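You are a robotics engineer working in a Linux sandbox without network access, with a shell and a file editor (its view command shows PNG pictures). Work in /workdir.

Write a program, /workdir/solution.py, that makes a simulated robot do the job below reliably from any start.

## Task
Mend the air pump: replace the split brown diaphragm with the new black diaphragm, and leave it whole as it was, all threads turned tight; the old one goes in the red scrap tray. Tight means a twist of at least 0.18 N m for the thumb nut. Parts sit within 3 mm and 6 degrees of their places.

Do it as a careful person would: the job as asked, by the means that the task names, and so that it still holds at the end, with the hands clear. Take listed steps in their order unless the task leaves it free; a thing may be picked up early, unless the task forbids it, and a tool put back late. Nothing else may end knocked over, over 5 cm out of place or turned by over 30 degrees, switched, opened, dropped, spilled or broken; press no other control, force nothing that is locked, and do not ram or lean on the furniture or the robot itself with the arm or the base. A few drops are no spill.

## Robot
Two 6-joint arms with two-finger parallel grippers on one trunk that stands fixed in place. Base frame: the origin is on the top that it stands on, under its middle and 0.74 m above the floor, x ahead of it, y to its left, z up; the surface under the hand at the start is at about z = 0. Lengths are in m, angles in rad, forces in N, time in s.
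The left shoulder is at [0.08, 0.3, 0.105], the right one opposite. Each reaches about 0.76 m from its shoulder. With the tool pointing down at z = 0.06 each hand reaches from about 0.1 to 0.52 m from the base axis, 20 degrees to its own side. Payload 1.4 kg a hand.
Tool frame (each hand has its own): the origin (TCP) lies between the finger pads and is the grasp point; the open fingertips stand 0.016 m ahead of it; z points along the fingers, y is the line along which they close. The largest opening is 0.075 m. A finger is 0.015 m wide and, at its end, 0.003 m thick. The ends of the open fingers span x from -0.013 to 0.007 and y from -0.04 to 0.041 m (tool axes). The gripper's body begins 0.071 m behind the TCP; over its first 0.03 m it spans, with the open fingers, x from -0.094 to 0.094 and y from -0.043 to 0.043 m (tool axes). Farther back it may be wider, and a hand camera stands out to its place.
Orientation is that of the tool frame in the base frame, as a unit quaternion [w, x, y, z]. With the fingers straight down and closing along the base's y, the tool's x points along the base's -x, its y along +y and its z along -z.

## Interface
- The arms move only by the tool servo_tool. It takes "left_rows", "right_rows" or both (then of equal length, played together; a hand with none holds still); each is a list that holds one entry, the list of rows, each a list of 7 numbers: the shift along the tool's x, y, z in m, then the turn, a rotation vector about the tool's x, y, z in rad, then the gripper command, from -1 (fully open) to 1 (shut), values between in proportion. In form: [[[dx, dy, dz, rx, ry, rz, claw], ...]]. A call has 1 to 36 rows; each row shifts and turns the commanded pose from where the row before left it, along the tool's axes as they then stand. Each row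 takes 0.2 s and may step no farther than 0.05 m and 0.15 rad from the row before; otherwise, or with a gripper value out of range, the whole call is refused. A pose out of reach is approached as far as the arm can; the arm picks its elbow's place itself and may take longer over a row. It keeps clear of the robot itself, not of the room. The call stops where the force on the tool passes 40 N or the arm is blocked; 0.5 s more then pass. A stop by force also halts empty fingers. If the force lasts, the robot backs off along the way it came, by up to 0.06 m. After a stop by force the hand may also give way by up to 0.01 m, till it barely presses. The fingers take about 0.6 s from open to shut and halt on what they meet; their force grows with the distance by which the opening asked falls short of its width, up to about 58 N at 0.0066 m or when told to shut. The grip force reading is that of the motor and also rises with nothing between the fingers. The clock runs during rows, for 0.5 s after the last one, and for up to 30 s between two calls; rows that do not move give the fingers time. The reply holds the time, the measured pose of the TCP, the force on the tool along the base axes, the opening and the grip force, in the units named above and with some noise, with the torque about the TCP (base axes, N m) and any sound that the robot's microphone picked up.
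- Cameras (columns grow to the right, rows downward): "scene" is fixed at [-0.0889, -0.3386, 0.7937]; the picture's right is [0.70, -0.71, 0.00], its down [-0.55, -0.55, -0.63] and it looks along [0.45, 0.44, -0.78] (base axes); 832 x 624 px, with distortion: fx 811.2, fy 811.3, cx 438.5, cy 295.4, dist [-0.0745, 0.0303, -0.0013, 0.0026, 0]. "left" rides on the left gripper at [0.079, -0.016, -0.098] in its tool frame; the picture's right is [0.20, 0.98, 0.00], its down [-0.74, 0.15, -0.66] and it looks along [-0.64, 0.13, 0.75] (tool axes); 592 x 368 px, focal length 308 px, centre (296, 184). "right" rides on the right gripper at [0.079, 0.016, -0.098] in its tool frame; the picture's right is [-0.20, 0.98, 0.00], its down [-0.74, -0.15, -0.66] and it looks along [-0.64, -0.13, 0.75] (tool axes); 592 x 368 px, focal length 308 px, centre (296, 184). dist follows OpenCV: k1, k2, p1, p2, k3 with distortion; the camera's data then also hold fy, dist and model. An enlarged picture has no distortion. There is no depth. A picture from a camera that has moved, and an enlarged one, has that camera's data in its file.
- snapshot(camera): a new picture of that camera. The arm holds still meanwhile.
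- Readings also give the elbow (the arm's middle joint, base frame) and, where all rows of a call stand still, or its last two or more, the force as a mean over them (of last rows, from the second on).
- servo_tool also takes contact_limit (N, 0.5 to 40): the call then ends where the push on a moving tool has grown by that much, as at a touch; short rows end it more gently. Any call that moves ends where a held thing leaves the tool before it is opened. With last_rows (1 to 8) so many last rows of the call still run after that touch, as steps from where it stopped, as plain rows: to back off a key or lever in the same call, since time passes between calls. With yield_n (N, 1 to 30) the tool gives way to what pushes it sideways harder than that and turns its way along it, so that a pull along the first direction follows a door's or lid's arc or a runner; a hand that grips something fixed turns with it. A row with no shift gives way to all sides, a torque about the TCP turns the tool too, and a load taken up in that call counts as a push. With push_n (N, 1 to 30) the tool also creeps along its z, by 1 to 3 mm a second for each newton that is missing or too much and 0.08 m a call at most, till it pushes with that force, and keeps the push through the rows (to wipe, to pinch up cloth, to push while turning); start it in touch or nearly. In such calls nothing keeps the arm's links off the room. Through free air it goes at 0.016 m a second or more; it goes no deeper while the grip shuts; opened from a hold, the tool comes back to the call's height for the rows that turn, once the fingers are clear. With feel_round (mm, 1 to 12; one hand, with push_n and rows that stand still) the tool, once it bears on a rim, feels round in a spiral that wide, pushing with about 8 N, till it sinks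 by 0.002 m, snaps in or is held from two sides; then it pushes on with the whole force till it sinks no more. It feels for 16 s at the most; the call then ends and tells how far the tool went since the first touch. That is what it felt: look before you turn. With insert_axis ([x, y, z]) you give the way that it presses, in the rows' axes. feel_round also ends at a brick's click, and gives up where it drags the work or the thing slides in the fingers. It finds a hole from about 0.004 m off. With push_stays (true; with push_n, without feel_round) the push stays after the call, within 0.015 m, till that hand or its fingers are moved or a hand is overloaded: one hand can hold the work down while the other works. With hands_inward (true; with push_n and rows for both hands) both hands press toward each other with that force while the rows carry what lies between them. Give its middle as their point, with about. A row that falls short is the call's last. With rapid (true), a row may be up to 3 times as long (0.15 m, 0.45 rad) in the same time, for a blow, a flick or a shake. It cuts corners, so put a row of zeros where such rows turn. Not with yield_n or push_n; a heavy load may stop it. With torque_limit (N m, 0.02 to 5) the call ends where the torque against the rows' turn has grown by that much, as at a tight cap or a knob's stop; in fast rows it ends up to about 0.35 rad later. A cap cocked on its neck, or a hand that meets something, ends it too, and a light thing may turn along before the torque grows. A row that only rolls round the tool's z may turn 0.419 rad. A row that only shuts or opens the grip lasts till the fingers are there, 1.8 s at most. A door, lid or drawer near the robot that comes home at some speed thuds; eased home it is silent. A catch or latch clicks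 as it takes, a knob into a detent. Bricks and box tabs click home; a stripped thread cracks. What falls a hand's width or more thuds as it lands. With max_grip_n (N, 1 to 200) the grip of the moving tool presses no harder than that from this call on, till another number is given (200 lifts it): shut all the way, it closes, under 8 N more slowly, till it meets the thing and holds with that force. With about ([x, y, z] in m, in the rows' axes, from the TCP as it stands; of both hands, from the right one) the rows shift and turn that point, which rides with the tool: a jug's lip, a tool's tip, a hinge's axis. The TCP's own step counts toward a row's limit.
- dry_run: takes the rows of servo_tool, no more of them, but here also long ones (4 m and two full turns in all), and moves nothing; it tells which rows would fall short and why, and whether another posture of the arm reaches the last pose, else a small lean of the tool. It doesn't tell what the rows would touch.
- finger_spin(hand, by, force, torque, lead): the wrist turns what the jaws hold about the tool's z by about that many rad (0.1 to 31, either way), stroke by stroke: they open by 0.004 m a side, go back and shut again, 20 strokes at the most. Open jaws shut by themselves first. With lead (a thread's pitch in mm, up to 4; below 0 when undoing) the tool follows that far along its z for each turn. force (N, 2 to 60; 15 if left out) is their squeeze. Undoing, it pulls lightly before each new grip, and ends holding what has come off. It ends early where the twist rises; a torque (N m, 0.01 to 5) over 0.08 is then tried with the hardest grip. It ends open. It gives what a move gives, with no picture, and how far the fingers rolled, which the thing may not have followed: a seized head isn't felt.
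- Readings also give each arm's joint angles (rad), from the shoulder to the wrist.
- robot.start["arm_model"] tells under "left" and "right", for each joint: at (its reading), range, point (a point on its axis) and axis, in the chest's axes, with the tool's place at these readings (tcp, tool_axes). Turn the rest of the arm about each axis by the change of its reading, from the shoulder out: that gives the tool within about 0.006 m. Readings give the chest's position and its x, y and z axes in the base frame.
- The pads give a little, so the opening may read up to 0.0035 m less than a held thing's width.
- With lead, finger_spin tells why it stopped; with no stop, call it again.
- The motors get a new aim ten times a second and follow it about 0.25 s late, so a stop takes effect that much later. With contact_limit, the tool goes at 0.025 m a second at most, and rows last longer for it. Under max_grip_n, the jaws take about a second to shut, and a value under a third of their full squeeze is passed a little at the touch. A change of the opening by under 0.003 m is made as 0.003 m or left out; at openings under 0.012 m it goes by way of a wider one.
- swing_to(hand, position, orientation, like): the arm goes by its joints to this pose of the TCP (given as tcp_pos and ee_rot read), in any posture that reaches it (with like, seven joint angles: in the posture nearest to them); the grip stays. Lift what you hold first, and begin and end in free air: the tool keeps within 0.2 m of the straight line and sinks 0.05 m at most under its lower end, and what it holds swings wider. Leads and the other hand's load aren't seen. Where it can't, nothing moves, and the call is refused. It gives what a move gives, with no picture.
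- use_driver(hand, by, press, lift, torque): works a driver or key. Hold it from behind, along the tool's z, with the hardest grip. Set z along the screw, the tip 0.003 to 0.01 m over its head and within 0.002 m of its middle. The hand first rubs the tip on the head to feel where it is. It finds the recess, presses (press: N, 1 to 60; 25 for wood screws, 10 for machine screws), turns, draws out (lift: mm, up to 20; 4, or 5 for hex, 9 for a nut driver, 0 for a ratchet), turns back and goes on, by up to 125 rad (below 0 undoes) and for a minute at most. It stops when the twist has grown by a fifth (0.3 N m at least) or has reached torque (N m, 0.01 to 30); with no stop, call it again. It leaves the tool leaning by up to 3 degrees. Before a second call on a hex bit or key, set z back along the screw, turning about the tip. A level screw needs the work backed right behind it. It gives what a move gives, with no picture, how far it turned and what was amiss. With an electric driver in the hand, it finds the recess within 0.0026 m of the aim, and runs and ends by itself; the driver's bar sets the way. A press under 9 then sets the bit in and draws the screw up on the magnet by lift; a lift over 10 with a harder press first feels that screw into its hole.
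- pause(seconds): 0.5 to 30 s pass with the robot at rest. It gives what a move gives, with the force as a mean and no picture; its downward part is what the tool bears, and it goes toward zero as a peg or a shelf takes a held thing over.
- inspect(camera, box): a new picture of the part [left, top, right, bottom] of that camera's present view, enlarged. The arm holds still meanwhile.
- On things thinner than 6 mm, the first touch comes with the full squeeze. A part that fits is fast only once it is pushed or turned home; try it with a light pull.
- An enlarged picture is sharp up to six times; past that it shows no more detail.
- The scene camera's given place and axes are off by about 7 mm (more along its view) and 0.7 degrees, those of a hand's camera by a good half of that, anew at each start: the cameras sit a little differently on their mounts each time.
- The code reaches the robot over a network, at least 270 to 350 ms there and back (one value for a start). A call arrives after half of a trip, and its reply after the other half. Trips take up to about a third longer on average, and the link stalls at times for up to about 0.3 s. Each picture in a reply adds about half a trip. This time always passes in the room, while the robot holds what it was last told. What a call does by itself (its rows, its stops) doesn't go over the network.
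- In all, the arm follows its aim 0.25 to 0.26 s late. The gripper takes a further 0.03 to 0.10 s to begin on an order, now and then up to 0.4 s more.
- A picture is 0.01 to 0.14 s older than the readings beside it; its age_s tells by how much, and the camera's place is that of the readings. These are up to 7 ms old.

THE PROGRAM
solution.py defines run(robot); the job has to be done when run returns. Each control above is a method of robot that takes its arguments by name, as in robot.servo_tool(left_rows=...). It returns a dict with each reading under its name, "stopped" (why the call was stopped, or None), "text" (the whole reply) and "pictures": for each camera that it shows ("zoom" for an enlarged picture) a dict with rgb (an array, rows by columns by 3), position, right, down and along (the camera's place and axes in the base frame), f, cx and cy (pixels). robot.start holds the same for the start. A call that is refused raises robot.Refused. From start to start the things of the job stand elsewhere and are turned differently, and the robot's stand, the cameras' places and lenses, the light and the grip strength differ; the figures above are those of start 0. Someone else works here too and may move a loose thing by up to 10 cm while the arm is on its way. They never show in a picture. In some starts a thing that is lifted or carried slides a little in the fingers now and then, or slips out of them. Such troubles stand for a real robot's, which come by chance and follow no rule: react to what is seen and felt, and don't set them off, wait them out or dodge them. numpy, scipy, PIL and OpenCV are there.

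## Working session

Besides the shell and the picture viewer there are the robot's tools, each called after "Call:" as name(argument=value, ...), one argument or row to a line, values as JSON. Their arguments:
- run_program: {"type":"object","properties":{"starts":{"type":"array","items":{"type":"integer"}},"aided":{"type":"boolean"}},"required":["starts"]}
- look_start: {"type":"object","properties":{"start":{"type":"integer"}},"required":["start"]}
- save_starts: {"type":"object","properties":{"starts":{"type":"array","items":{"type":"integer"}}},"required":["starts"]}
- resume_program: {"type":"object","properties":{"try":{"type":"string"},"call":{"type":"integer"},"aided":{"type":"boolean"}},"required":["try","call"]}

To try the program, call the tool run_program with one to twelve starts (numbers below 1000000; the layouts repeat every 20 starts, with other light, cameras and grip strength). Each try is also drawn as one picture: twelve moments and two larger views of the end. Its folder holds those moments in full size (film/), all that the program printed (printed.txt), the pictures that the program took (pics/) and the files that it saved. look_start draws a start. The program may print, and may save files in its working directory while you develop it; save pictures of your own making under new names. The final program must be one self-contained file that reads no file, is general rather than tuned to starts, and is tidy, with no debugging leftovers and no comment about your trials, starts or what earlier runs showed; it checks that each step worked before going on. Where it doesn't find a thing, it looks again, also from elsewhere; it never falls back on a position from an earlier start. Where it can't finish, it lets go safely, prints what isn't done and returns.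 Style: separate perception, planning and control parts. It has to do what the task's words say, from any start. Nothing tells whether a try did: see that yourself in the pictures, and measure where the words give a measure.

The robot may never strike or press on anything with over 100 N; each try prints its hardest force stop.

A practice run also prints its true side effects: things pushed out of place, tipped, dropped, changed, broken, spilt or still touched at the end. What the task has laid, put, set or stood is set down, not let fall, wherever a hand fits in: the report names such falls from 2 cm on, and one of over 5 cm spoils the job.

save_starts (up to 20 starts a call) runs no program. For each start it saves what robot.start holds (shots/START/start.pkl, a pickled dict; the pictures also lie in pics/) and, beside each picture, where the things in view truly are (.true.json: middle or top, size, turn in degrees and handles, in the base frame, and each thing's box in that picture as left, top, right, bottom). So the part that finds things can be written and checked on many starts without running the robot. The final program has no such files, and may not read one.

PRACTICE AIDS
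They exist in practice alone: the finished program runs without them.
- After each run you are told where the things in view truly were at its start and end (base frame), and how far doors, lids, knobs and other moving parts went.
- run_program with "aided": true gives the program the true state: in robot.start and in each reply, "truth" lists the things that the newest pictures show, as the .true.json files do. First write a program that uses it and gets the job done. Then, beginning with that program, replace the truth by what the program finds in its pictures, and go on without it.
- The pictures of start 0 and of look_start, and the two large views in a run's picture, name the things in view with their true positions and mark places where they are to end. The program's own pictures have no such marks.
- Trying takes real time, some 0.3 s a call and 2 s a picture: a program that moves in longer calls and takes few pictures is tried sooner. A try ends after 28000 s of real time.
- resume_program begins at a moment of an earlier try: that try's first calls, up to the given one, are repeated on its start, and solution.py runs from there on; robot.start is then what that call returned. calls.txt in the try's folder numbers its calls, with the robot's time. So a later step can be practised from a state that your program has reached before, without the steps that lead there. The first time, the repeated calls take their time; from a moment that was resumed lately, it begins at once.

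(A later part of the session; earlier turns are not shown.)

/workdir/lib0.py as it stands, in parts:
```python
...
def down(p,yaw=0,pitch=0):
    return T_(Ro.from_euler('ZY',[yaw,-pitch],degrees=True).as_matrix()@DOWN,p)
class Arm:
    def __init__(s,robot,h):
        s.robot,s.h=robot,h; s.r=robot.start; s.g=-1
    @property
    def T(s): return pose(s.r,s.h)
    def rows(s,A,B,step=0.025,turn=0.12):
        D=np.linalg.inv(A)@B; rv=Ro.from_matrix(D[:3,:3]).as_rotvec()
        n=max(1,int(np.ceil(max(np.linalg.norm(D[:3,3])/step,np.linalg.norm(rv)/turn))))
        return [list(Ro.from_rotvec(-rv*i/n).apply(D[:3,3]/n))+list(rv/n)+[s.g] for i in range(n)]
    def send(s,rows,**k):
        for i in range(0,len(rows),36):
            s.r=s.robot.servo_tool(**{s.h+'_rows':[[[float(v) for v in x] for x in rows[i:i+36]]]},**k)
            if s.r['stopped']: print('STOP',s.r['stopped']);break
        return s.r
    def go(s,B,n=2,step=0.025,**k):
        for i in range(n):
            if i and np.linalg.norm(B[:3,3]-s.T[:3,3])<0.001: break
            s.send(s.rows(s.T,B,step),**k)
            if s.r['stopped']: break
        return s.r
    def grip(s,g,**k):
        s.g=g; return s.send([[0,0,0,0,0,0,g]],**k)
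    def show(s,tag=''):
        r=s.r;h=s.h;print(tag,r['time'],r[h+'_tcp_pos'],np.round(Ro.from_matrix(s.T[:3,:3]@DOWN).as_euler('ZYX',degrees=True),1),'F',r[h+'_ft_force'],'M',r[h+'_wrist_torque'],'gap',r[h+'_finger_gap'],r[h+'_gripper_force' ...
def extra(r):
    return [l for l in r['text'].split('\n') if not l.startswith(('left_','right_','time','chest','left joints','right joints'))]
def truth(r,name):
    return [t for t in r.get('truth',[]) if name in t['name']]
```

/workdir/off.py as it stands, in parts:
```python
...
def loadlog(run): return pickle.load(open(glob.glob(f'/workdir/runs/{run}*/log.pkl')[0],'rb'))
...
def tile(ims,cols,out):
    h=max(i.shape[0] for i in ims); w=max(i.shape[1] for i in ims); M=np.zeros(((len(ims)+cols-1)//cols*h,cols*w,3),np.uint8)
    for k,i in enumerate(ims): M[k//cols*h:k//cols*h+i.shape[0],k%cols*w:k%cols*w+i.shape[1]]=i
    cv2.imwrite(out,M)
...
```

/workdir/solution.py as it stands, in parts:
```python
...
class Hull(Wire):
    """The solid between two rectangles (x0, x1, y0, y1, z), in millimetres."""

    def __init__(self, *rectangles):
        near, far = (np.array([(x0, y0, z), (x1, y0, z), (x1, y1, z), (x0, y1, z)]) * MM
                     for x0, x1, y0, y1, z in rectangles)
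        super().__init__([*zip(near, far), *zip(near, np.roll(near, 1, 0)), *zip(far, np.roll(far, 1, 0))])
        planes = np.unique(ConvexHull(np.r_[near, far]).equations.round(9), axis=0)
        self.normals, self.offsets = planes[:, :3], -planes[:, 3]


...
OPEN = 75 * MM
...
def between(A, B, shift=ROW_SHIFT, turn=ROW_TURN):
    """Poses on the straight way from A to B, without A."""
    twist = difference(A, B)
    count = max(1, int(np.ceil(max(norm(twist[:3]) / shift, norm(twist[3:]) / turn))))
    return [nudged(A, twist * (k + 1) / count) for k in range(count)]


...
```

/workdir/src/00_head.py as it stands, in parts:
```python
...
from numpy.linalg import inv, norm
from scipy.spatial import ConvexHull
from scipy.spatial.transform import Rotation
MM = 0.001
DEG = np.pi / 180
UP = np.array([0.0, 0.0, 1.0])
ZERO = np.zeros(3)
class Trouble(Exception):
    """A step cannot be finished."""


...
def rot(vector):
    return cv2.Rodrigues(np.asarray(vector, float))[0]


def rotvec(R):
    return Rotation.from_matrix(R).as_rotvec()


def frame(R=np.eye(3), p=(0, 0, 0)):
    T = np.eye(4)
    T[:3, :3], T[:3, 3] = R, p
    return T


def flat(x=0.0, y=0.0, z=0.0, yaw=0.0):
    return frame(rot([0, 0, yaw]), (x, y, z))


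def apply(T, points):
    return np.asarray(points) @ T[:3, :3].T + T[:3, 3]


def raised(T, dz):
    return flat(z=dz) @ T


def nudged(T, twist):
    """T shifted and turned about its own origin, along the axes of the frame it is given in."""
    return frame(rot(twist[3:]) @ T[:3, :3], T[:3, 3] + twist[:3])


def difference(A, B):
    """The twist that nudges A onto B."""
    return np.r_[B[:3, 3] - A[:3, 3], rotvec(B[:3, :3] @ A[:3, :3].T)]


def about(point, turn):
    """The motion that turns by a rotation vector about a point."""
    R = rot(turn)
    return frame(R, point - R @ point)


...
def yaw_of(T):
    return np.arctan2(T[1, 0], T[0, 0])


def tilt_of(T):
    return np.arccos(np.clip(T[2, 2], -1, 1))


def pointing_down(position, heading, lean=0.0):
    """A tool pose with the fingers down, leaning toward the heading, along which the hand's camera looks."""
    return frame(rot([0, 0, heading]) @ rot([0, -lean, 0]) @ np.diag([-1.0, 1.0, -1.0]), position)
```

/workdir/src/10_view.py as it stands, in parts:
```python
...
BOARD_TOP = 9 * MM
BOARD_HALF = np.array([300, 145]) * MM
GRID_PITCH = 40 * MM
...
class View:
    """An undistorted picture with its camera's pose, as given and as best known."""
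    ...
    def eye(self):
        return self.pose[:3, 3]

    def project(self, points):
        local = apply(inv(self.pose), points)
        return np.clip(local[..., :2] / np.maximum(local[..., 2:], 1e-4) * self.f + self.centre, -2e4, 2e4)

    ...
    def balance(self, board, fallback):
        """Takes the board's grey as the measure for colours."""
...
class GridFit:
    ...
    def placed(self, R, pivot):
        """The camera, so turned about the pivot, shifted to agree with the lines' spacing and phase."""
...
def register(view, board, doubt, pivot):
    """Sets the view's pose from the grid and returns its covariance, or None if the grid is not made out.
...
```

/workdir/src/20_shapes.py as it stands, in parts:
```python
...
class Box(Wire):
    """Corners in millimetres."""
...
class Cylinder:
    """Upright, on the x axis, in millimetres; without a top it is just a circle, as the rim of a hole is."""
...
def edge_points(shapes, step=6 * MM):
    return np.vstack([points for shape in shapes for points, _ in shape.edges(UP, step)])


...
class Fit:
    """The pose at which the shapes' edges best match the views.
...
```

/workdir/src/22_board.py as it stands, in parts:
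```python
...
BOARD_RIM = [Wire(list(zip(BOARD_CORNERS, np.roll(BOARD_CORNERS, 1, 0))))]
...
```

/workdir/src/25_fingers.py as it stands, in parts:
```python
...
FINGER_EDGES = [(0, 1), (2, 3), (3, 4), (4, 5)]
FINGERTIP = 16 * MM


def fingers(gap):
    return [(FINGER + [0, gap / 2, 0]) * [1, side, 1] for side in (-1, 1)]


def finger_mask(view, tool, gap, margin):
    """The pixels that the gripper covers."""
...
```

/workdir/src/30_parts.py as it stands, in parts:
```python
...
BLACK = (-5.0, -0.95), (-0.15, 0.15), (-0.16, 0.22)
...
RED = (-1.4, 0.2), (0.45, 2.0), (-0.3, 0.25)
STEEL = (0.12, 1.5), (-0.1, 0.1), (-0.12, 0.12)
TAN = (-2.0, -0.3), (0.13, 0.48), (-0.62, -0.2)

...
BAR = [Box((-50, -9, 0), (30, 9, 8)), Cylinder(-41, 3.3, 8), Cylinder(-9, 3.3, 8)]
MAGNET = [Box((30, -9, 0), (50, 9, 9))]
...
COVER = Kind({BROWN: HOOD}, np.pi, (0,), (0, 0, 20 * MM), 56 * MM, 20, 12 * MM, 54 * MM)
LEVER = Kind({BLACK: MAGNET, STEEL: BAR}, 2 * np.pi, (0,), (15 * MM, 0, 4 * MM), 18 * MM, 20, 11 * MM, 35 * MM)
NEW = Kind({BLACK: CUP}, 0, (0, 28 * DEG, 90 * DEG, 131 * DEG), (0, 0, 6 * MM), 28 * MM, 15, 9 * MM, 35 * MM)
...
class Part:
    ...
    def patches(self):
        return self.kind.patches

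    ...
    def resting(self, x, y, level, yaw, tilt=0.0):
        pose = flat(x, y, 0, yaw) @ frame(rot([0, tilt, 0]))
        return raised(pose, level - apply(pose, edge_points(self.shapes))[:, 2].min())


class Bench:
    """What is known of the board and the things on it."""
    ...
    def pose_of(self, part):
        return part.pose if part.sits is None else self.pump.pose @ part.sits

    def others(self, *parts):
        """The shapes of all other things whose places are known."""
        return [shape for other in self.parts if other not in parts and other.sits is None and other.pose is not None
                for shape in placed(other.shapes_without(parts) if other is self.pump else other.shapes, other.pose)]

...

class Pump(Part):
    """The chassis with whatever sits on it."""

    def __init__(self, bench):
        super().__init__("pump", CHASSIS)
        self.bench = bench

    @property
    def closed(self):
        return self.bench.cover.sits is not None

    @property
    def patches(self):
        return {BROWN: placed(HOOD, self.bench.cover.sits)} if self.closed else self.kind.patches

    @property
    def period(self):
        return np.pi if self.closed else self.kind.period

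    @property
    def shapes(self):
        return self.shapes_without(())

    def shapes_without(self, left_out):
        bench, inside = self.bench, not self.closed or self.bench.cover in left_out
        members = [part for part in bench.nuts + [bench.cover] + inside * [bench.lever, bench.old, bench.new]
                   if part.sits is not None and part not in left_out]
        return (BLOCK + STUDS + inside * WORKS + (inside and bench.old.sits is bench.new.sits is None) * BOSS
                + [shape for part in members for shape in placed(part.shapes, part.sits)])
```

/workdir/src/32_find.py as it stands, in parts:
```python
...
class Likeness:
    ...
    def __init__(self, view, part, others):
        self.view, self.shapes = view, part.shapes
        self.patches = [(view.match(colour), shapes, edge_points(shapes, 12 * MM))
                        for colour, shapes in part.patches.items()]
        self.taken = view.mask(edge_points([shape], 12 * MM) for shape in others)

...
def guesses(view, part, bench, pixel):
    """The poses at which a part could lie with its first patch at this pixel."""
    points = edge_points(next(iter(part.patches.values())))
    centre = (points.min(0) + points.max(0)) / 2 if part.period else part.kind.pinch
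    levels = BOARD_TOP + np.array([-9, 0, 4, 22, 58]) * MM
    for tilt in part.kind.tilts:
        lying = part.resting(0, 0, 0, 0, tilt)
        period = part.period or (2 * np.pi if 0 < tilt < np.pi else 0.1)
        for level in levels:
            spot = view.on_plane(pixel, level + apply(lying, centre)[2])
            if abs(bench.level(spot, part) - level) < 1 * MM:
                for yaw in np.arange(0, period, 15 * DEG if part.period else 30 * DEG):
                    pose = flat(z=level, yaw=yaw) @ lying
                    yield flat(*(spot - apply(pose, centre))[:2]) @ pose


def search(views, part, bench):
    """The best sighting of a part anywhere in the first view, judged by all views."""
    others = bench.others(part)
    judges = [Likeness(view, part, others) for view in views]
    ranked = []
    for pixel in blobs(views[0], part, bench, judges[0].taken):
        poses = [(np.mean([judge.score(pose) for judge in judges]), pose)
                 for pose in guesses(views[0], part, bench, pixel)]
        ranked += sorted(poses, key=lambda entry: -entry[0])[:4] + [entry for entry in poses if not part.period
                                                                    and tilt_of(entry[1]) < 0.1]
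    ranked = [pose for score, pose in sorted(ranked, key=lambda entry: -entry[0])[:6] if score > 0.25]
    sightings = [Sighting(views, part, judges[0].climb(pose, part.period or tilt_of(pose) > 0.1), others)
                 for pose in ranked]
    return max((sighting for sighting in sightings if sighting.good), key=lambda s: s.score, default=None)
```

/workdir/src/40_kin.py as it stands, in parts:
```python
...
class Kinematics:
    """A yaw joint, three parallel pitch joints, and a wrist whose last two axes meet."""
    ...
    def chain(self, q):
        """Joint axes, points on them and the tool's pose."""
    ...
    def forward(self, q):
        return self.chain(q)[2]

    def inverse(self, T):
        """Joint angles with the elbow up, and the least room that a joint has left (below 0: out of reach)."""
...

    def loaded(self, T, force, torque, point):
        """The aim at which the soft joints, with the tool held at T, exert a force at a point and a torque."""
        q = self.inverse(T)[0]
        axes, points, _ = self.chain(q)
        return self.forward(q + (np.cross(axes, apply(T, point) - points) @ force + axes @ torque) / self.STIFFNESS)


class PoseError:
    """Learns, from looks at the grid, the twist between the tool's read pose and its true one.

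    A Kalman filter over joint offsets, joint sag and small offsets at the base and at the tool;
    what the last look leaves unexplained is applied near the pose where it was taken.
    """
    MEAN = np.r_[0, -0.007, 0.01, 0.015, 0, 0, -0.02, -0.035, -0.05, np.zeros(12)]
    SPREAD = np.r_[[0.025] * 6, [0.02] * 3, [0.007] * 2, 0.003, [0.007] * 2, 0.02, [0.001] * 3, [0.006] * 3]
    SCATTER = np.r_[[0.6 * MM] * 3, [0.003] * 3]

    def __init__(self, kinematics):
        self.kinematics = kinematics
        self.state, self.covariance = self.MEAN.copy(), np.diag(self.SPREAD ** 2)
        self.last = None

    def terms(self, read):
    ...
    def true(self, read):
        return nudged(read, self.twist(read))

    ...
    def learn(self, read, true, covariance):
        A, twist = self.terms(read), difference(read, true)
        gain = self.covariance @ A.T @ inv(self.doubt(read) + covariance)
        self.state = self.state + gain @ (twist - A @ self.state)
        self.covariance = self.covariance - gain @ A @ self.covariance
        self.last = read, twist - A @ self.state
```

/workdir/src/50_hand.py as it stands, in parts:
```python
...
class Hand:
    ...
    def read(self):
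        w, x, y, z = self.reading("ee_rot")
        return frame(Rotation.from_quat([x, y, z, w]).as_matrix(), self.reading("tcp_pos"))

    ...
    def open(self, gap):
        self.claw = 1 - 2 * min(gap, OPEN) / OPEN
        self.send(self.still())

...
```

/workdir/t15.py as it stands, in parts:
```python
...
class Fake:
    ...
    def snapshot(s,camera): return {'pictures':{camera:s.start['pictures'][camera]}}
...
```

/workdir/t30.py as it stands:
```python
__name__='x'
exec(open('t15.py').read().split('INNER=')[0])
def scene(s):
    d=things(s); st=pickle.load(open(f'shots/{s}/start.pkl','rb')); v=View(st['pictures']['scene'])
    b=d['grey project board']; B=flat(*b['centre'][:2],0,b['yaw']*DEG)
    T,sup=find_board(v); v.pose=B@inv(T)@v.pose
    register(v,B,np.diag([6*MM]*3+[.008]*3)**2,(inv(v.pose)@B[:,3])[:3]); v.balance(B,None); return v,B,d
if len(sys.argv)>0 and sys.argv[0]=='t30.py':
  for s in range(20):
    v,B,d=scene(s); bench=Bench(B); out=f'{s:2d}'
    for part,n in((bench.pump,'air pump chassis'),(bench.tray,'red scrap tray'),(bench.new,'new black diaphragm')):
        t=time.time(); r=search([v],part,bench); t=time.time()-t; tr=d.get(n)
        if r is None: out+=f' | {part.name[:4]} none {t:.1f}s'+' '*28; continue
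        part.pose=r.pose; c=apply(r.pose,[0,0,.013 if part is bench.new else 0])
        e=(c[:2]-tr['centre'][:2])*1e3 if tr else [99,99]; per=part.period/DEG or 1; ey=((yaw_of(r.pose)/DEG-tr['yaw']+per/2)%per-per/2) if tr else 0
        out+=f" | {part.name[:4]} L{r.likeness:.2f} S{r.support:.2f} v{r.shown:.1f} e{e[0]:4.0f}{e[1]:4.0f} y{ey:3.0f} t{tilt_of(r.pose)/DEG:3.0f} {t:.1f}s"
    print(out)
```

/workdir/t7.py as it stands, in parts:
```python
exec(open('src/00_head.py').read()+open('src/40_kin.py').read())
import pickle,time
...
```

```bash
cd /workdir && sed -i 's/judges\[0\].climb(pose, part.period or tilt_of(pose) > 0.1)/judges[0].climb(pose, bool(part.period or tilt_of(pose) > 0.1))/' src/32_find.py && export OMP_NUM_THREADS=1 && python3 t30.py
```

```text
 0 | pump L0.86 S0.86 v1.0 e  -1   1 y  0 t  0 0.3s | scra L0.85 S0.34 v1.0 e  -0   2 y  1 t  0 0.2s | new  L0.93 S0.99 v1.0 e  -1  -1 y -0 t134 0.3s
 1 | pump L0.90 S0.75 v1.0 e   0   0 y  0 t  0 0.3s | scra none 0.2s                             | new  L0.90 S0.99 v1.0 e  -2  -5 y -0 t131 0.3s
 2 | pump L0.92 S0.89 v1.0 e  -0   1 y -0 t  0 0.4s | scra L0.79 S0.41 v1.0 e   3  -1 y -0 t  0 0.1s | new  L0.93 S0.99 v1.0 e  -2  -3 y -0 t131 0.3s
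 3 | pump L0.93 S0.86 v1.0 e  -0   0 y -1 t  0 0.3s | scra L0.89 S0.32 v1.0 e   0   2 y -1 t  0 0.1s | new  L0.92 S0.99 v1.0 e  -1  -3 y  0 t132 0.4s
 4 | pump L0.75 S0.71 v1.0 e  -0   0 y  0 t  0 0.3s | scra L0.79 S0.60 v1.0 e  -1   1 y  1 t  0 0.1s | new  L0.87 S0.64 v1.0 e  -5   1 y  0 t134 0.3s
 5 | pump L0.96 S0.73 v1.0 e   0   1 y  0 t  0 0.4s | scra none 0.1s                             | new  L0.79 S0.90 v1.0 e   4   2 y  0 t131 0.2s
 6 | pump L0.68 S0.50 v1.0 e   0   0 y -0 t  0 0.3s | scra none 0.0s                             | new  L0.88 S0.82 v1.0 e   4   3 y -0 t132 0.3s
 7 | pump L0.77 S0.53 v1.0 e   0   1 y  0 t  0 0.3s | scra none 0.1s                             | new  L0.91 S0.99 v1.0 e  -2  -4 y  0 t133 0.3s
 8 | pump L0.93 S0.82 v1.0 e   1   1 y -1 t  0 0.3s | scra L0.87 S0.65 v1.0 e  -3  -0 y -2 t  0 0.1s | new  L0.89 S0.99 v1.0 e   0  -1 y -0 t132 0.3s
 9 | pump L0.92 S0.79 v1.0 e  -1  -0 y  0 t  0 0.3s | scra L0.84 S0.51 v1.0 e  -1   2 y  1 t  0 0.1s | new  L0.90 S0.76 v1.0 e  -3   4 y -0 t133 0.3s
10 | pump L0.92 S0.82 v1.0 e  -0  -1 y  0 t  0 0.5s | scra L0.81 S0.43 v1.0 e   1  -3 y  0 t  0 0.2s | new  L0.95 S0.99 v1.0 e  -4  -4 y  0 t131 0.3s
11 | pump L0.95 S0.91 v1.0 e  -1   0 y  0 t  0 0.3s | scra L0.77 S0.35 v1.0 e  -3  -3 y -0 t  0 0.1s | new  L0.75 S0.39 v1.0 e  -1   2 y  0 t131 0.3s
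12 | pump L0.88 S0.85 v1.0 e   0  -0 y -0 t  0 0.3s | scra L0.88 S0.49 v1.0 e  -2  -1 y  0 t  0 0.2s | new  none 0.3s                            
13 | pump L0.83 S0.87 v1.0 e  -1  -0 y -0 t  0 0.3s | scra L0.83 S0.48 v1.0 e  -1  -1 y  2 t  0 0.1s | new  L0.67 S0.59 v0.8 e -18-541 y  0 t119 0.3s
14 | pump L0.86 S0.73 v1.0 e   0  -0 y  1 t  0 0.3s | scra L0.84 S0.65 v1.0 e   0  -0 y -0 t  0 0.1s | new  L0.88 S0.68 v1.0 e  -6  -1 y -0 t134 0.3s
15 | pump L0.88 S0.81 v1.0 e  -0   0 y -0 t  0 0.3s | scra L0.90 S0.40 v1.0 e  -1   3 y  1 t  0 0.1s | new  L0.92 S0.99 v1.0 e  -2  -3 y  0 t132 0.3s
16 | pump L0.88 S0.83 v1.0 e  -0  -0 y  0 t  0 0.3s | scra L0.89 S0.39 v1.0 e  -3   2 y  0 t  0 0.1s | new  L0.92 S0.99 v1.0 e  -1  -1 y  0 t134 0.3s
17 | pump L0.92 S0.68 v1.0 e  -1   0 y  1 t  0 0.3s | scra L0.72 S0.42 v1.0 e   0 -18 y -1 t  0 0.1s | new  L0.89 S0.51 v1.0 e  -2  -0 y  0 t  0 0.3s
18 | pump L0.91 S0.82 v1.0 e   1   2 y -1 t  0 0.3s | scra L0.81 S0.45 v1.0 e  -1  -0 y -2 t  0 0.2s | new  L0.85 S0.99 v1.0 e  -0  -2 y -0 t132 0.3s
19 | pump L0.88 S0.89 v1.0 e   1   0 y -0 t  0 0.3s | scra none 0.0s                             | new  L0.86 S0.50 v1.0 e   0   0 y  0 t  0 0.3s
```

```bash
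cd /workdir && cat > t31.py <<'E'
__name__='x'
exec(open('t30.py').read().split('if len(sys')[0])
ims=[]
for e in loadlog('021'): print(e['tag'],end=' ')
for e in loadlog('021'):
    if e['tag'].endswith('z') or 'new' in e['tag']:
        ims.append(cv2.resize(np.clip(e['rgb'][:,:,::-1]**.8*3.2,0,255).astype(np.uint8),(444,276),interpolation=cv2.INTER_AREA))
ims=ims[:6]; row=[]
for s in (0,1,4,5,6,11,13,17,9):
    v,B,d=scene(s); u=v.project(np.array(d['new black diaphragm']['centre'])).astype(int)
    row.append(cv2.resize(np.clip(v.rgb[u[1]-23:u[1]+23,u[0]-25:u[0]+25,::-1]**.8*3.2,0,255).astype(np.uint8),(148,138),interpolation=cv2.INTER_CUBIC))
tile(ims,3,'v/a.png'); a=cv2.imread('v/a.png'); cv2.imwrite('v/a.png',np.vstack([a,np.hstack(row)]))
E
python3 t31.py
```

```text
old held old heldz tray tray low dropped boss-15 boss-15z boss-105 boss-105z boss45 boss45z new newz new mid new low new gripped new held new heldz over boss over bossz near boss near bossz 
```

View /workdir/v/a.png

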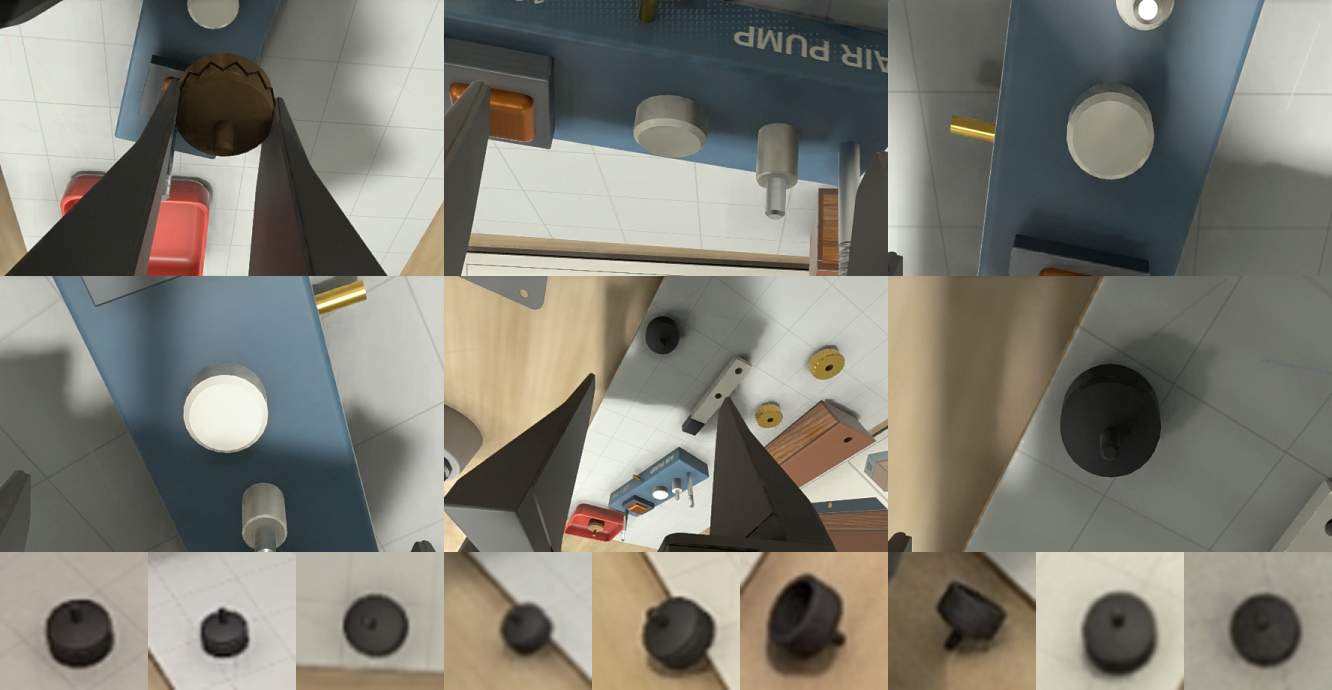

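```bash
cd /workdir && python3 - <<'E'
p='src/40_kin.py'; s=open(p).read()
s=s.replace("[0.007] * 2, 0.003, [0.007] * 2, 0.02,","[0.014] * 2, 0.003, [0.007] * 2, 0.02,")
s=s.rstrip('\n')+'''


class Arm:
    """One arm's model, in terms of the tool's true pose."""

    def __init__(self, side, start):
        self.side = side
        self.kinematics = Kinematics(start["arm_model"][side], frame(np.array(start["chest axes"]).T, start["chest position"]))
        self.error = PoseError(self.kinematics)
        self.mount = np.eye(4)

    @property
    def base(self):
        return self.kinematics.base * [1, 1, 0]

    def azimuth(self, point):
        return np.arctan2(point[1] - self.base[1], point[0] - self.base[0])

    def room(self, pose):
        return self.kinematics.inverse(self.error.read(pose))[1]

    def swing(self, start, goal):
        """Poses from start to goal with the joints turning evenly."""
        a, b = (self.kinematics.inverse(self.error.read(pose))[0] for pose in (start, goal))
        count = int(np.abs(b - a).max() / 0.1) + 1
        return [self.error.true(self.kinematics.forward(a + (b - a) * k / count)) for k in range(1, count)] + [goal]

    def spine(self, read):
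        """The foot, shoulder, elbow, wrist joints and the gripper's back, with the tool at a read pose."""
        points = self.kinematics.chain(self.kinematics.inverse(read)[0])[1]
        return np.r_[[self.base], points[1:4], apply(read, [self.kinematics.wrist_in_tool, (-0.044, 0, -0.09)])]
'''
open(p,'w').write(s)
E
cat > src/42_clear.py <<'E'


# ======================================================================================
# Planning: keeping clear
# ======================================================================================

AMPLE = 0.03
CRUISE = 0.095


class Hull(Wire):
    """The solid between two rectangles (x0, x1, y0, y1, z), in millimetres."""

    def __init__(self, *rectangles):
        near, far = (np.array([(x0, y0, z), (x1, y0, z), (x1, y1, z), (x0, y1, z)]) * MM
                     for x0, x1, y0, y1, z in rectangles)
        super().__init__([*zip(near, far), *zip(near, np.roll(near, 1, 0)), *zip(far, np.roll(far, 1, 0))])
        planes = np.unique(ConvexHull(np.r_[near, far]).equations.round(9), axis=0)
        self.normals, self.offsets = planes[:, :3], -planes[:, 3]


class Solid:
    """Convex shapes with points on their edges."""

    def __init__(self, shapes, step=6 * MM):
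        self.shapes = [shape for shape in shapes if shape.normals is not None]
        self.points = edge_points(self.shapes, step)
        self.low, self.high = self.points.min(0) - AMPLE, self.points.max(0) + AMPLE

    def distances(self, points):
        near, result = ((points > self.low) & (points < self.high)).all(1), np.full(len(points), np.inf)
        if near.any():
            result[near] = np.min([(points[near] @ shape.normals.T - shape.offsets).max(1) for shape in self.shapes], 0)
        return result


@cache
def gripper(side, gap_mm):
    shapes, half, camera = [], gap_mm / 2, -16 if side == "left" else 16
    for sign in (-1, 1):
        tip, knee, root = ((back, front, sign * half, sign * (half + thickness), z) for back, front, thickness, z in
                           ((-4.5, 5.5, 3, 16), (-29, 6, 7.5, -12), (-88, 7, 26, -71)))
        shapes += [Hull(tip, knee), Hull(knee, root)]
    width = max(43, half + 26)
    return Solid(shapes + [Box((-94, -width, -101), (8, width, -71)), Box((8, camera - 15, -118), (96, camera + 15, -84)),
                           Box((-82, -38, -215), (-6, 38, -101))])


def headroom(body, tool, obstacles):
    """The room round a hand's body, beyond a margin that grows away from the fingertips."""
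    def margins(points):
        return 0.07 * norm(points - UP * FINGERTIP, axis=1)

    points, margin = apply(tool, body.points), margins(body.points)
    room = min(AMPLE, (points[:, 2] - margin).min())
    for obstacle in obstacles:
        if (obstacle.low < points.max(0)).all() and (obstacle.high > points.min(0)).all():
            theirs = apply(inv(tool), obstacle.points)
            room = min(room, (obstacle.distances(points) - margin).min(), (body.distances(theirs) - margins(theirs)).min())
    return room


def surroundings(bench, arms, *left_out):
    """The board, the leaflet that leans back behind it, the robot's feet and the things on the board."""
    board, leaflet = Box((-300, -145, 0), (300, 145, 9)), Hull((-300, 300, 160, 400, 0), (-300, 300, 350, 400, 265))
    feet = [placed([Box((-40, -95, 0), (40, 95, 8)), Cylinder(0, 48, 0, 150)], flat(*arm.base)) for arm in arms]
    return ([Solid(placed([shape], bench.board), 0.1) for shape in (board, leaflet)]
            + [Solid(shapes, 0.02) for shapes in feet + [[Cylinder(0, 62, 0, 150)]]]
            + [Solid(shapes) for shapes in bench.things(*left_out)])


def lifted(arm, body, tool, height):
    """The pose raised till the body is above a height, and leaned outward as far as the arm needs for that."""
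    axis = rot(UP * arm.azimuth(tool[:3, 3])) @ [0, -1, 0]
    for lean in np.arange(0, 60, 3) * DEG:
        pose = nudged(tool, np.r_[ZERO, axis * lean])
        pose = raised(pose, max(0, height - apply(pose, body.points)[:, 2].min()))
        if arm.room(pose) > 0:
            return pose
    return None


def route(arm, body, start, goal, obstacles):
    """The legs of a clear way, each a list of poses: straight on if it is short, else up, across and down."""
    tight = min(5 * MM, headroom(body, start, obstacles), headroom(body, goal, obstacles)) - 2 * MM
    twist, direct = difference(start, goal), between(start, goal, 0.015, 0.1)
    if norm(twist[:3]) < 0.07 and norm(twist[3:]) < 0.6:
        if all(headroom(body, pose, obstacles) > tight and arm.room(pose) > -0.04 for pose in direct):
            return [direct]
    for height in CRUISE + np.arange(5) * 0.02:
        a, b = (lifted(arm, body, pose, height) for pose in (start, goal))
        if a is not None and b is not None:
            legs = between(start, a, 0.02, 0.12), arm.swing(a, b), between(b, goal, 0.02, 0.12)
            if all(headroom(body, pose, obstacles) > need for leg, need in zip(legs, (tight, 4 * MM, tight)) for pose in leg):
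                return legs
    raise Trouble(f"there is no clear way for the {arm.side} hand")
E
cat > src/45_plan.py <<'E'


# ======================================================================================
# Planning: where the hands look from, take the parts and put them
# ======================================================================================

PLAY = 16 * MM  # how much wider than a part the fingers open
HEADINGS = np.arange(24) * 15 * DEG
SIGHT = np.dstack([*np.mgrid[-0.8:0.8:7j, -0.55:0.25:5j], np.ones((7, 5))]).reshape(-1, 3)


def rest_pose(arm):
    return pointing_down(arm.base + [0.22, 0, 0.175], 0, 22 * DEG)


def outlook(arm, tool, board):
    """The share of the hand's picture that the board fills."""
    camera = inv(board) @ tool @ arm.mount
    rays = SIGHT @ camera[:3, :3].T
    ground = camera[:3, 3] + rays * camera[2, 3] / np.maximum(-rays[:, 2:], 1e-3)
    return (np.abs(ground[:, :2]) < BOARD_HALF).all(1).mean()


def awkwardness(arm, tool, board):
    return np.arccos(np.clip(-tool[2, 2], -1, 1)) / (20 * DEG) + 3 * max(0, 0.7 - outlook(arm, tool, board))


def vantages(arm, point, board, obstacles, back=0.03):
    """Poses from which the hand's camera sees a point, the best first."""
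    body, options = gripper(arm.side, 75), []
    for heading in HEADINGS:
        tool = lifted(arm, body, pointing_down(point - rot(UP * heading) @ [back, 0, 0], heading), CRUISE + 0.01)
        if tool is not None and headroom(body, tool, obstacles) > 5 * MM:
            options.append((awkwardness(arm, tool, board), tool))
    return [tool for _, tool in sorted(options, key=lambda option: option[0])]


def grasp_of(kind, lean, heading=0.0):
    """The part's pose in the frame of a tool that pinches it without the fingertips passing its underside."""
    beyond = 7 * MM
    if abs(lean) < 60 * DEG:
        beyond = min(beyond, (kind.pinch[2] - 2 * MM - 4 * MM * abs(np.sin(lean))) / np.cos(lean))
    return inv(pointing_down(kind.pinch, heading, lean) @ flat(z=beyond - FINGERTIP))


def is_upright(pose):
    return tilt_of(pose) < 10 * DEG


def grasps_of(part, pose):
    if not is_upright(pose) and not part.period:
        leans = tilt_of(pose) + np.arange(-40, 41, 4) * DEG
        return [grasp_of(part.kind, sign * lean) for sign in (1, -1) for lean in leans]
    return [grasp_of(part.kind, lean * DEG, heading) for lean in (0, 6, -6, 12, -12, 19, -19, 27, -27)
            for heading in ((0, np.pi) if part.period else (0,))]


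def spins(part, pose):
    """The poses that are as good as this one; a tilted round part is taken with the fingers closing level."""
    if part.period:
        return [pose]
    level = np.arctan2(pose[2, 1], pose[2, 0])
    return [pose @ flat(yaw=yaw) for yaw in (HEADINGS if is_upright(pose) else (level, level + np.pi))]


@dataclass
class Reach:
    """A hand's pose at a part's pose."""
    cost: float
    pose: np.ndarray
    tool: np.ndarray


def choose(arm, part, grasp, options, rise, board, obstacles):
    """The best of the part's poses, given with costs, that the hand can come down to with this grasp."""
    body, best = gripper(arm.side, int(min(part.kind.width + PLAY, OPEN) / MM)), None
    reaches = [Reach(cost, pose, pose @ inv(grasp)) for cost, pose in options]
    reaches = [reach for reach in reaches if reach.tool[2, 2] < -0.7 and norm(reach.tool[:3, 3] - arm.base) < 0.62]
    for reach in reaches:
        reach.cost += awkwardness(arm, reach.tool, board)
    for reach in sorted(reaches, key=lambda reach: reach.cost):
        if best and reach.cost > best.cost:
            break
        room = arm.room(raised(reach.tool, rise))
        room = min(room, arm.room(reach.tool)) if room > 0 else room
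        reach.cost += 8 * max(0, 0.15 - room)
        if room > 0 and (not best or reach.cost < best.cost):
            if all(headroom(body, raised(reach.tool, dz), obstacles) > 0 for dz in (0, rise / 2, rise)):
                best = reach
    return best


class Goal:
    """The poses, with costs, that a part is to be brought to, and how far above them it comes straight down."""

    def __init__(self, options, rise=0.025):
        self.options, self.rise = options, rise


def seat_goal(bench, part):
    return Goal([(0, pose) for pose in spins(part, bench.pump.pose @ part.seat)], part.kind.rise)


def tray_goal(bench, part):
    spots = [(norm(xy) / 20, bench.tray.pose @ flat(*np.array(xy) * MM, 4 * MM)) for xy in product((-12, 0, 12), repeat=2)]
    return Goal([(cost, pose) for cost, spot in spots for pose in spins(part, spot)], 0.03)


def parking_goal(bench, part, users, tilts=(0,)):
    """Free places on the board that these arms reach well, off the ways that the hands take to the pump."""
    things, points = [Solid(shapes) for shapes in bench.things(part)], edge_points(part.shapes, 0.015) * [1, 1, 0]
    pump, options = bench.pump.pose[:3, 3] * [1, 1, 0], []
    taken = np.vstack([thing.points[::3, :2] for thing in things])
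    nearest = cKDTree(taken)
    lying = [(abs(tilt), part.resting(0, 0, BOARD_TOP, 0, tilt)) for tilt in tilts]
    for x, y in product(np.arange(-0.27, 0.271, 0.03), np.arange(-0.11, 0.111, 0.0275)):
        spot = apply(bench.board, [x, y, 0])
        spread = [norm(spot - arm.base) for arm in users]
        if max(spread) > 0.44 or min(spread) < 0.16:
            continue
        cost = 12 * max(0, max(spread) - 0.3) + 15 * max(0, 0.15 - norm(spot - pump)) + norm(spot - pump)
        for yaw in HEADINGS[::2] + yaw_of(bench.board):
            footprint = apply(flat(*spot, yaw), points)
            gap = nearest.query(footprint[:, :2])[0].min()
            rim = (BOARD_HALF - np.abs(apply(inv(bench.board), footprint)[:, :2])).min()
            if gap > 0.025 and rim > 0.012 and bench.level(spot) == BOARD_TOP:
                crowding = 50 * max(0, 0.05 - gap) + 30 * max(0, 0.03 - rim)
                options += [(cost + crowding + tilt / (5 * DEG), flat(*spot, yaw) @ pose) for tilt, pose in lying]
    return Goal(options)


@dataclass
class Transfer:
    cost: float
    arm: Arm
    grasp: np.ndarray
    pick: Reach


def plan_transfer(arms, part, goal_for, bench, obstacles, current=None):
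    """The hand and the grasp that serve best for taking a part and bringing it to its goal, if any do."""
    pose, best = bench.pose_of(part), None
    rise = 0.03 if part.sits is None else max(0.03, part.kind.rise)
    picks = [(arm, grasp, choose(arm, part, grasp, [(0.4 * (arm is not current), spun) for spun in spins(part, pose)],
                                 rise, bench.board, obstacles)) for arm in arms for grasp in grasps_of(part, pose)]
    for arm, grasp, pick in sorted((entry for entry in picks if entry[2]), key=lambda entry: entry[2].cost):
        if best and pick.cost > best.cost:
            break
        goal = goal_for(arm, grasp)
        place = choose(arm, part, grasp, goal.options, goal.rise, bench.board, obstacles)
        if place and (not best or pick.cost + place.cost < best.cost):
            best = Transfer(pick.cost + place.cost, arm, grasp, pick)
    return best
E
cat > src/47_two.py <<'E'


# ======================================================================================
# Planning: turning a nut, and holding the pump down while the other hand pulls
# ======================================================================================

PRESS_SPOTS = (12, 0, 22), (12, -13, 22), (12, 13, 22), (37, 0, 34), (-33, -18, 22), (-33, 18, 22)
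PUMP_WEIGHT, HARDEST_PRESS = 5.0, 20.0


@dataclass
class Hold:
    """Shut fingertips on the chassis at a spot, given in the pump's frame."""
    arm: Arm
    spot: np.ndarray
    tool: np.ndarray

    def press_for(self, pull):
        """The force that keeps the chassis from tipping over any of its edges under a pull at the boss."""
        edges = np.array([(1, 0, 78), (-1, 0, 78), (0, 1, 28), (0, -1, 28)])
        boss, spot = (edges[:, 2] - edges[:, :2] @ xy for xy in ((-12, 0), self.spot[:2] / MM))
        return ((pull * boss - PUMP_WEIGHT * edges[:, 2]) / spot).max()


def holds(arm, pump, obstacles):
    body, tips = gripper(arm.side, 0), np.array([(x, y, 16) for x in (-4.5, 5.5) for y in (-3, 3)]) * MM
    for spot, turn, lean, roll in product(np.array(PRESS_SPOTS) * MM, range(-60, 61, 20), (30, 42, 54, 66),
                                          (-105, -70, -35, 0, 35, 70, 105)):
        point = apply(pump, spot)
        R = pointing_down(ZERO, arm.azimuth(point) + turn * DEG, lean * DEG)[:3, :3] @ rot(UP * roll * DEG)
        corners = tips @ R.T
        tool = frame(R, point - np.r_[corners[:, :2].mean(0), corners[:, 2].min()])
        if apply(tool, body.points)[:, 2].min() > 0.02 and min(arm.room(tool), arm.room(raised(tool, 0.05))) > 0.05:
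            if headroom(body, raised(tool, 4 * MM), obstacles) > 2.5 * MM:
                yield Hold(arm, spot, tool)


def pulls(arm, part, pose, obstacles):
    body = gripper(arm.side, int((part.kind.width + PLAY) / MM))
    for spun, lean in product(spins(part, pose), (0, 10, -10, 20, -20, 30)):
        grasp = grasp_of(part.kind, lean * DEG)
        tool = spun @ inv(grasp)
        if min(arm.room(tool), arm.room(raised(tool, 0.05))) > 0.03 and headroom(body, tool, obstacles) > 0:
            yield Transfer(abs(lean) / 20, arm, grasp, Reach(0, spun, tool))
E
python3 - <<'E'
p='/workdir/src/30_parts.py'; s=open(p).read()
old=s[s.index('    def others(self'):s.index('class Pump(')]
new='''    def things(self, *left_out):
        """The shapes of each other thing whose place is known."""
        return [placed(part.shapes_without(left_out) if part is self.pump else part.shapes, part.pose)
                for part in self.parts if part not in left_out and part.sits is None and part.pose is not None]

    def others(self, *left_out):
        return [shape for shapes in self.things(*left_out) for shape in shapes]

    def level(self, point, carriers=True):
        """The height of what something small would lie on at this point."""
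        top = 58 * MM if self.pump.closed else 22 * MM
        for carrier, half, height in ((self.pump, (78, 28), top), (self.tray, (42, 42), 4 * MM)):
            if carriers and carrier.pose is not None:
                if (np.abs(apply(inv(carrier.pose), point)[:2]) < np.array(half) * MM).all():
                    return BOARD_TOP + height
        return BOARD_TOP if (np.abs(apply(inv(self.board), point)[:2]) < BOARD_HALF).all() else 0.0


'''
s=s.replace(old,new)
s=s.replace("STEEL = (0.12, 1.5), (-0.1, 0.1), (-0.12, 0.12)\n","").replace("{BLACK: MAGNET, STEEL: BAR}","{BLACK: MAGNET, None: BAR}")
open(p,'w').write(s)
p='/workdir/src/32_find.py'; s=open(p).read()
s=s.replace("bench.level(spot, part)","bench.level(spot, not part.period)").replace("for colour, shapes in part.patches.items()]","for colour, shapes in part.patches.items() if colour]")
open(p,'w').write(s)
p='/workdir/src/00_head.py'; s=open(p).read()
s=s.replace("import ConvexHull","import ConvexHull, cKDTree")
s=s.replace('''def about(point''','''def between(A, B, shift, turn):
    """Poses on the straight way from A to B, without A."""
    twist = difference(A, B)
    count = max(1, int(np.ceil(max(norm(twist[:3]) / shift, norm(twist[3:]) / turn))))
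    return [nudged(A, twist * (k + 1) / count) for k in range(count)]


def about(point''')
open(p,'w').write(s)
p='/workdir/src/25_fingers.py'; s=open(p).read()
s=s.replace("FINGERTIP = 16 * MM\n","FINGERTIP = 16 * MM\nOPEN = 75 * MM\n")
open(p,'w').write(s)
E
cp src/50_hand.py dev/old_hand.txt
cat > src/50_hand.py <<'E'


# ======================================================================================
# Control: one hand
# ======================================================================================

class Hand(Arm):
    """Moves one hand by true poses, and looks with its camera."""

    def __init__(self, robot, side):
        super().__init__(side, robot.start)
        self.robot, self.reply = robot, robot.start
        self.claw, self.aim, self.heard = -1.0, None, ""
        self.given_mount, self.looks = inv(self.read) @ View(robot.start["pictures"][side]).given, 1
        self.mount, self.calibrated, self.grey = self.given_mount.copy(), False, np.float32([4.9, 0, 0])
        self.load, self.grasp = None, None

    def reading(self, name):
        return np.array(self.reply[f"{self.side}_{name}"])

    @property
    def read(self):
        w, x, y, z = self.reading("ee_rot")
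        return frame(Rotation.from_quat([x, y, z, w]).as_matrix(), self.reading("tcp_pos"))

    @property
    def pose(self):
        return self.error.true(self.read)

    @property
    def gap(self):
        return float(self.reading("finger_gap"))

    @property
    def body(self):
        empty = gripper(self.side, int(self.gap / MM))
        return Solid(empty.shapes + placed(self.load.shapes, self.grasp)) if self.load else empty

    def picture(self):
        view = View(self.robot.snapshot(camera=self.side)["pictures"][self.side])
        view.gap = self.gap
        self.looks += 1
        scatter = difference(self.given_mount, inv(self.read) @ view.given)
        self.given_mount = nudged(self.given_mount, np.clip(scatter, -0.002, 0.002) / min(self.looks, 20))
        return view

    def look(self, board):
        """A picture whose pose is taken from the grid where that shows; the arm's model learns from it."""
        view = self.picture()
        read = view.given @ inv(self.given_mount)
        tool = self.error.true(read)
        view.pose = tool @ self.mount
        view.covered = finger_mask(view, tool, view.gap, 3)
        lever = np.eye(6)
        lever[:3, 3:] = np.cross(np.eye(3), view.eye - tool[:3, 3]).T
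        doubt = lever @ (self.error.doubt(read) + np.diag([1.5 * MM] * 3 + [0.008] * 3) ** 2) @ lever.T
        covariance = register(view, board, doubt, inv(self.mount)[:3, 3])
        if covariance is not None and not self.calibrated:
            self.calibrated = count_squares(view, board)
        if covariance is not None and self.calibrated and self.aim is None:
            self.error.learn(read, view.pose @ inv(self.mount), inv(lever) @ covariance @ inv(lever).T)
        view.tool = view.pose @ inv(self.mount)
        view.balance(board, self.grey)
        self.grey = view.grey
        if self.load:
            self.load.pose = view.tool @ self.grasp
        return view

    def close_up(self, view, points):
        """An enlarged picture of what lies round these points, posed like the view just taken."""
        uv = view.project(points)
        half = np.clip(0.65 * (np.ptp(uv, axis=0) / view.size).max(), 0.12, 0.5) * view.size
        middle = np.clip((uv.min(0) + uv.max(0)) / 2, half, view.size - half)
        box = [int(value) for value in np.r_[middle - half, middle + half]]
        zoom = View(self.robot.inspect(camera=self.side, box=box)["pictures"]["zoom"])
        zoom.pose, zoom.grey = view.pose @ inv(view.given) @ zoom.given, view.grey
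        zoom.covered = finger_mask(zoom, view.tool, view.gap, int(2 * zoom.f / view.f))
        return zoom

    def rows(self, reads, start=None, limits=(0.045, 0.14)):
        """Rows through poses as they read."""
        rows, here = [], self.read if start is None else start
        for read in reads:
            for pose in between(here, read, *limits):
                step = inv(here) @ pose
                rows.append([float(value) for value in (*step[:3, 3], *rotvec(step[:3, :3]), self.claw)])
                here = pose
        return rows

    def rows_along(self, legs, start=None):
        """Rows through legs of true poses, with a halt between the legs."""
        here, rows = self.read if start is None else start, []
        for leg in legs:
            reads = [self.error.read(pose) for pose in leg]
            rows += self.still(bool(rows)) + self.rows(reads, here)
            here = reads[-1]
        return rows

    def still(self, count=1):
        return [[0.0] * 6 + [float(self.claw)]] * count

    def send(self, rows, **options):
        """Plays rows; returns why they were stopped, if they were."""
        for first in range(0, len(rows), 36):
            self.reply = self.robot.servo_tool(**{f"{self.side}_rows": [rows[first:first + 36]]}, **options)
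            self.heard += " ".join(line for line in self.reply["text"].splitlines() if "heard" in line)
            if self.load and self.gap < 6 * MM:
                raise Slip(f"the {self.load.name} has left the {self.side} hand")
            if self.reply["stopped"]:
                return self.reply["stopped"]
        return None

    def follow(self, legs, tolerance=5 * MM):
        """Goes along legs of poses, corrects what is left beyond the tolerance and makes sure of being there."""
        target = legs[-1][-1]
        for _ in range(4):
            stopped = self.send(self.rows_along(legs))
            off = difference(self.pose, target)
            left = max(norm(off[:3]), 0.05 * norm(off[3:]))
            if stopped or left > 0.025:
                raise Trouble(f"the {self.side} hand was held up ({stopped or 'it fell short'})")
            if left < tolerance:
                return
            legs = [between(self.pose, target, 0.01, 0.1)]
        if left > tolerance + 3 * MM:
            raise Trouble(f"the {self.side} hand does not get to its place")

    def move(self, target, tolerance=5 * MM, step=0.012):
        self.follow([between(self.pose, target, step, 0.1)], tolerance)

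    def exert(self, force=ZERO, point=ZERO, at=None):
        """Loads the joints so that the tool, held where it is or at a read pose, exerts this force at a point."""
        aim = self.kinematics.loaded(self.read if at is None else at, force, point)
        start, self.aim = self.read if self.aim is None else self.aim, aim
        return self.send(self.rows([aim], start, (8 * MM, 0.05)) + self.still(2))

    def relax(self):
        if self.aim is not None:
            self.exert()
            self.aim = None

    def open(self, gap):
        self.claw, self.load = 1 - 2 * min(gap, OPEN) / OPEN, None
        self.send(self.still())

    def shut(self, force):
        self.claw = 1.0
        self.send(self.still(), max_grip_n=force)
E
python3 - <<'E'
p='/workdir/src/40_kin.py'; s=open(p).read()
s=s.replace("def loaded(self, T, force, torque, point):","def loaded(self, T, force, point):").replace("exert a force at a point and a torque.","exert a force at a point.")
s=s.replace("(np.cross(axes, apply(T, point) - points) @ force + axes @ torque) / self.STIFFNESS","np.cross(axes, apply(T, point) - points) @ force / self.STIFFNESS")
open(p,'w').write(s)
p='/workdir/src/00_head.py'; s=open(p).read()
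s=s.replace('''    """A step cannot be finished."""
''','''    """A step has not worked."""


class Slip(Trouble):
    """A part has left the fingers."""
''')
open(p,'w').write(s)
p='/workdir/src/22_board.py'; s=open(p).read()
s+='''

def count_squares(view, board):
    """Shifts a view that is registered to the grid by whole squares till the board's rim fits, if that is clear."""
    shifts = [board @ flat(x * GRID_PITCH, y * GRID_PITCH) for x, y in product((-1, 0, 1), repeat=2)]
    found = np.array([Fit([view], BOARD_RIM, shift, [1 * MM] * 2 + [0] * 4, reaches=(2, 1.5, 1)).found for shift in shifts])
    second, first = found.argsort()[-2:]
    if found[first] < found[second] + 15:
        return False
    view.pose = board @ inv(shifts[first]) @ view.pose
    return True
'''
open(p,'w').write(s)
E
cat > dev/80_dev.py.new <<'E'
E
rm dev/80_dev.py.new
cat > t32.py <<'E'
__name__='x'
exec(open('t15.py').read().split('INNER=')[0])
def world(s):
    d=things(s); f=Fake(pickle.load(open(f'shots/{s}/start.pkl','rb'))); H=[Hand(f,k) for k in('left','right')]
    b=d['grey project board']; bench=Bench(flat(*b['centre'][:2],0,b['yaw']*DEG)); c=d['air pump chassis']; bench.pump.pose=flat(*c['centre'][:2],.009,c['yaw']*DEG)
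    t=d.get('red scrap tray'); bench.tray.pose=flat(*t['centre'][:2],.009,t['yaw']*DEG) if t else bench.board@flat(.215,-.06,.009)
    n=d.get('new black diaphragm')
    if n:
        tl=n['tilt']*DEG; bench.new.pose=bench.new.resting(*n['centre'][:2],.009 if tl==0 else 0,np.pi if tl<1 else n['yaw']*DEG,tl)
    else: bench.new.pose=bench.board@flat(-.2,-.08,.009)
    return H,bench
if sys.argv[0]=='t32.py':
  for s in (0,5,9,12,13):
    H,bench=world(s)
    for p in bench.nuts+[bench.cover,bench.lever]: p.sits=None
    for a,b in(H,H[::-1]):
        t=time.time(); pu=list(pulls(a,bench.old,bench.pose_of(bench.old),surroundings(bench,H,bench.old))); t1=time.time()
        ho=list(holds(b,bench.pump.pose,surroundings(bench,H))) if pu else []
        import collections
        print(s,a.side,len(pu),len(ho),round(t1-t,1),round(time.time()-t1,1),dict(collections.Counter(tuple((h.spot*1e3).astype(int).tolist()[:2]) for h in ho)))
E
python3 t32.py
```

```text
0 left 45 182 0.4 2.7 {(12, 0): 12, (12, -13): 19, (12, 13): 14, (37, 0): 54, (-33, -18): 49, (-33, 18): 34}
0 right 21 262 0.3 2.7 {(12, 0): 15, (12, -13): 48, (12, 13): 18, (37, 0): 101, (-33, -18): 77, (-33, 18): 3}
5 left 32 278 0.4 2.7 {(12, 0): 16, (12, -13): 54, (12, 13): 16, (37, 0): 97, (-33, -18): 92, (-33, 18): 3}
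5 right 6 268 0.3 2.7 {(12, 0): 4, (12, -13): 36, (12, 13): 36, (37, 0): 111, (-33, -18): 39, (-33, 18): 42}
9 left 45 127 0.4 2.6 {(12, 0): 10, (12, -13): 16, (12, 13): 12, (37, 0): 55, (-33, -18): 28, (-33, 18): 6}
9 right 4 275 0.3 2.7 {(12, 0): 14, (12, -13): 51, (12, 13): 15, (37, 0): 106, (-33, -18): 86, (-33, 18): 3}
12 left 0 0 0.3 0.0 {}
12 right 47 25 0.4 2.1 {(37, 0): 1, (-33, -18): 9, (-33, 18): 15}
13 left 46 151 0.4 2.7 {(12, 0): 14, (12, -13): 12, (12, 13): 16, (37, 0): 36, (-33, -18): 36, (-33, 18): 37}
13 right 23 226 0.3 2.6 {(12, 0): 15, (12, -13): 46, (12, 13): 19, (37, 0): 81, (-33, -18): 61, (-33, 18): 4}
```

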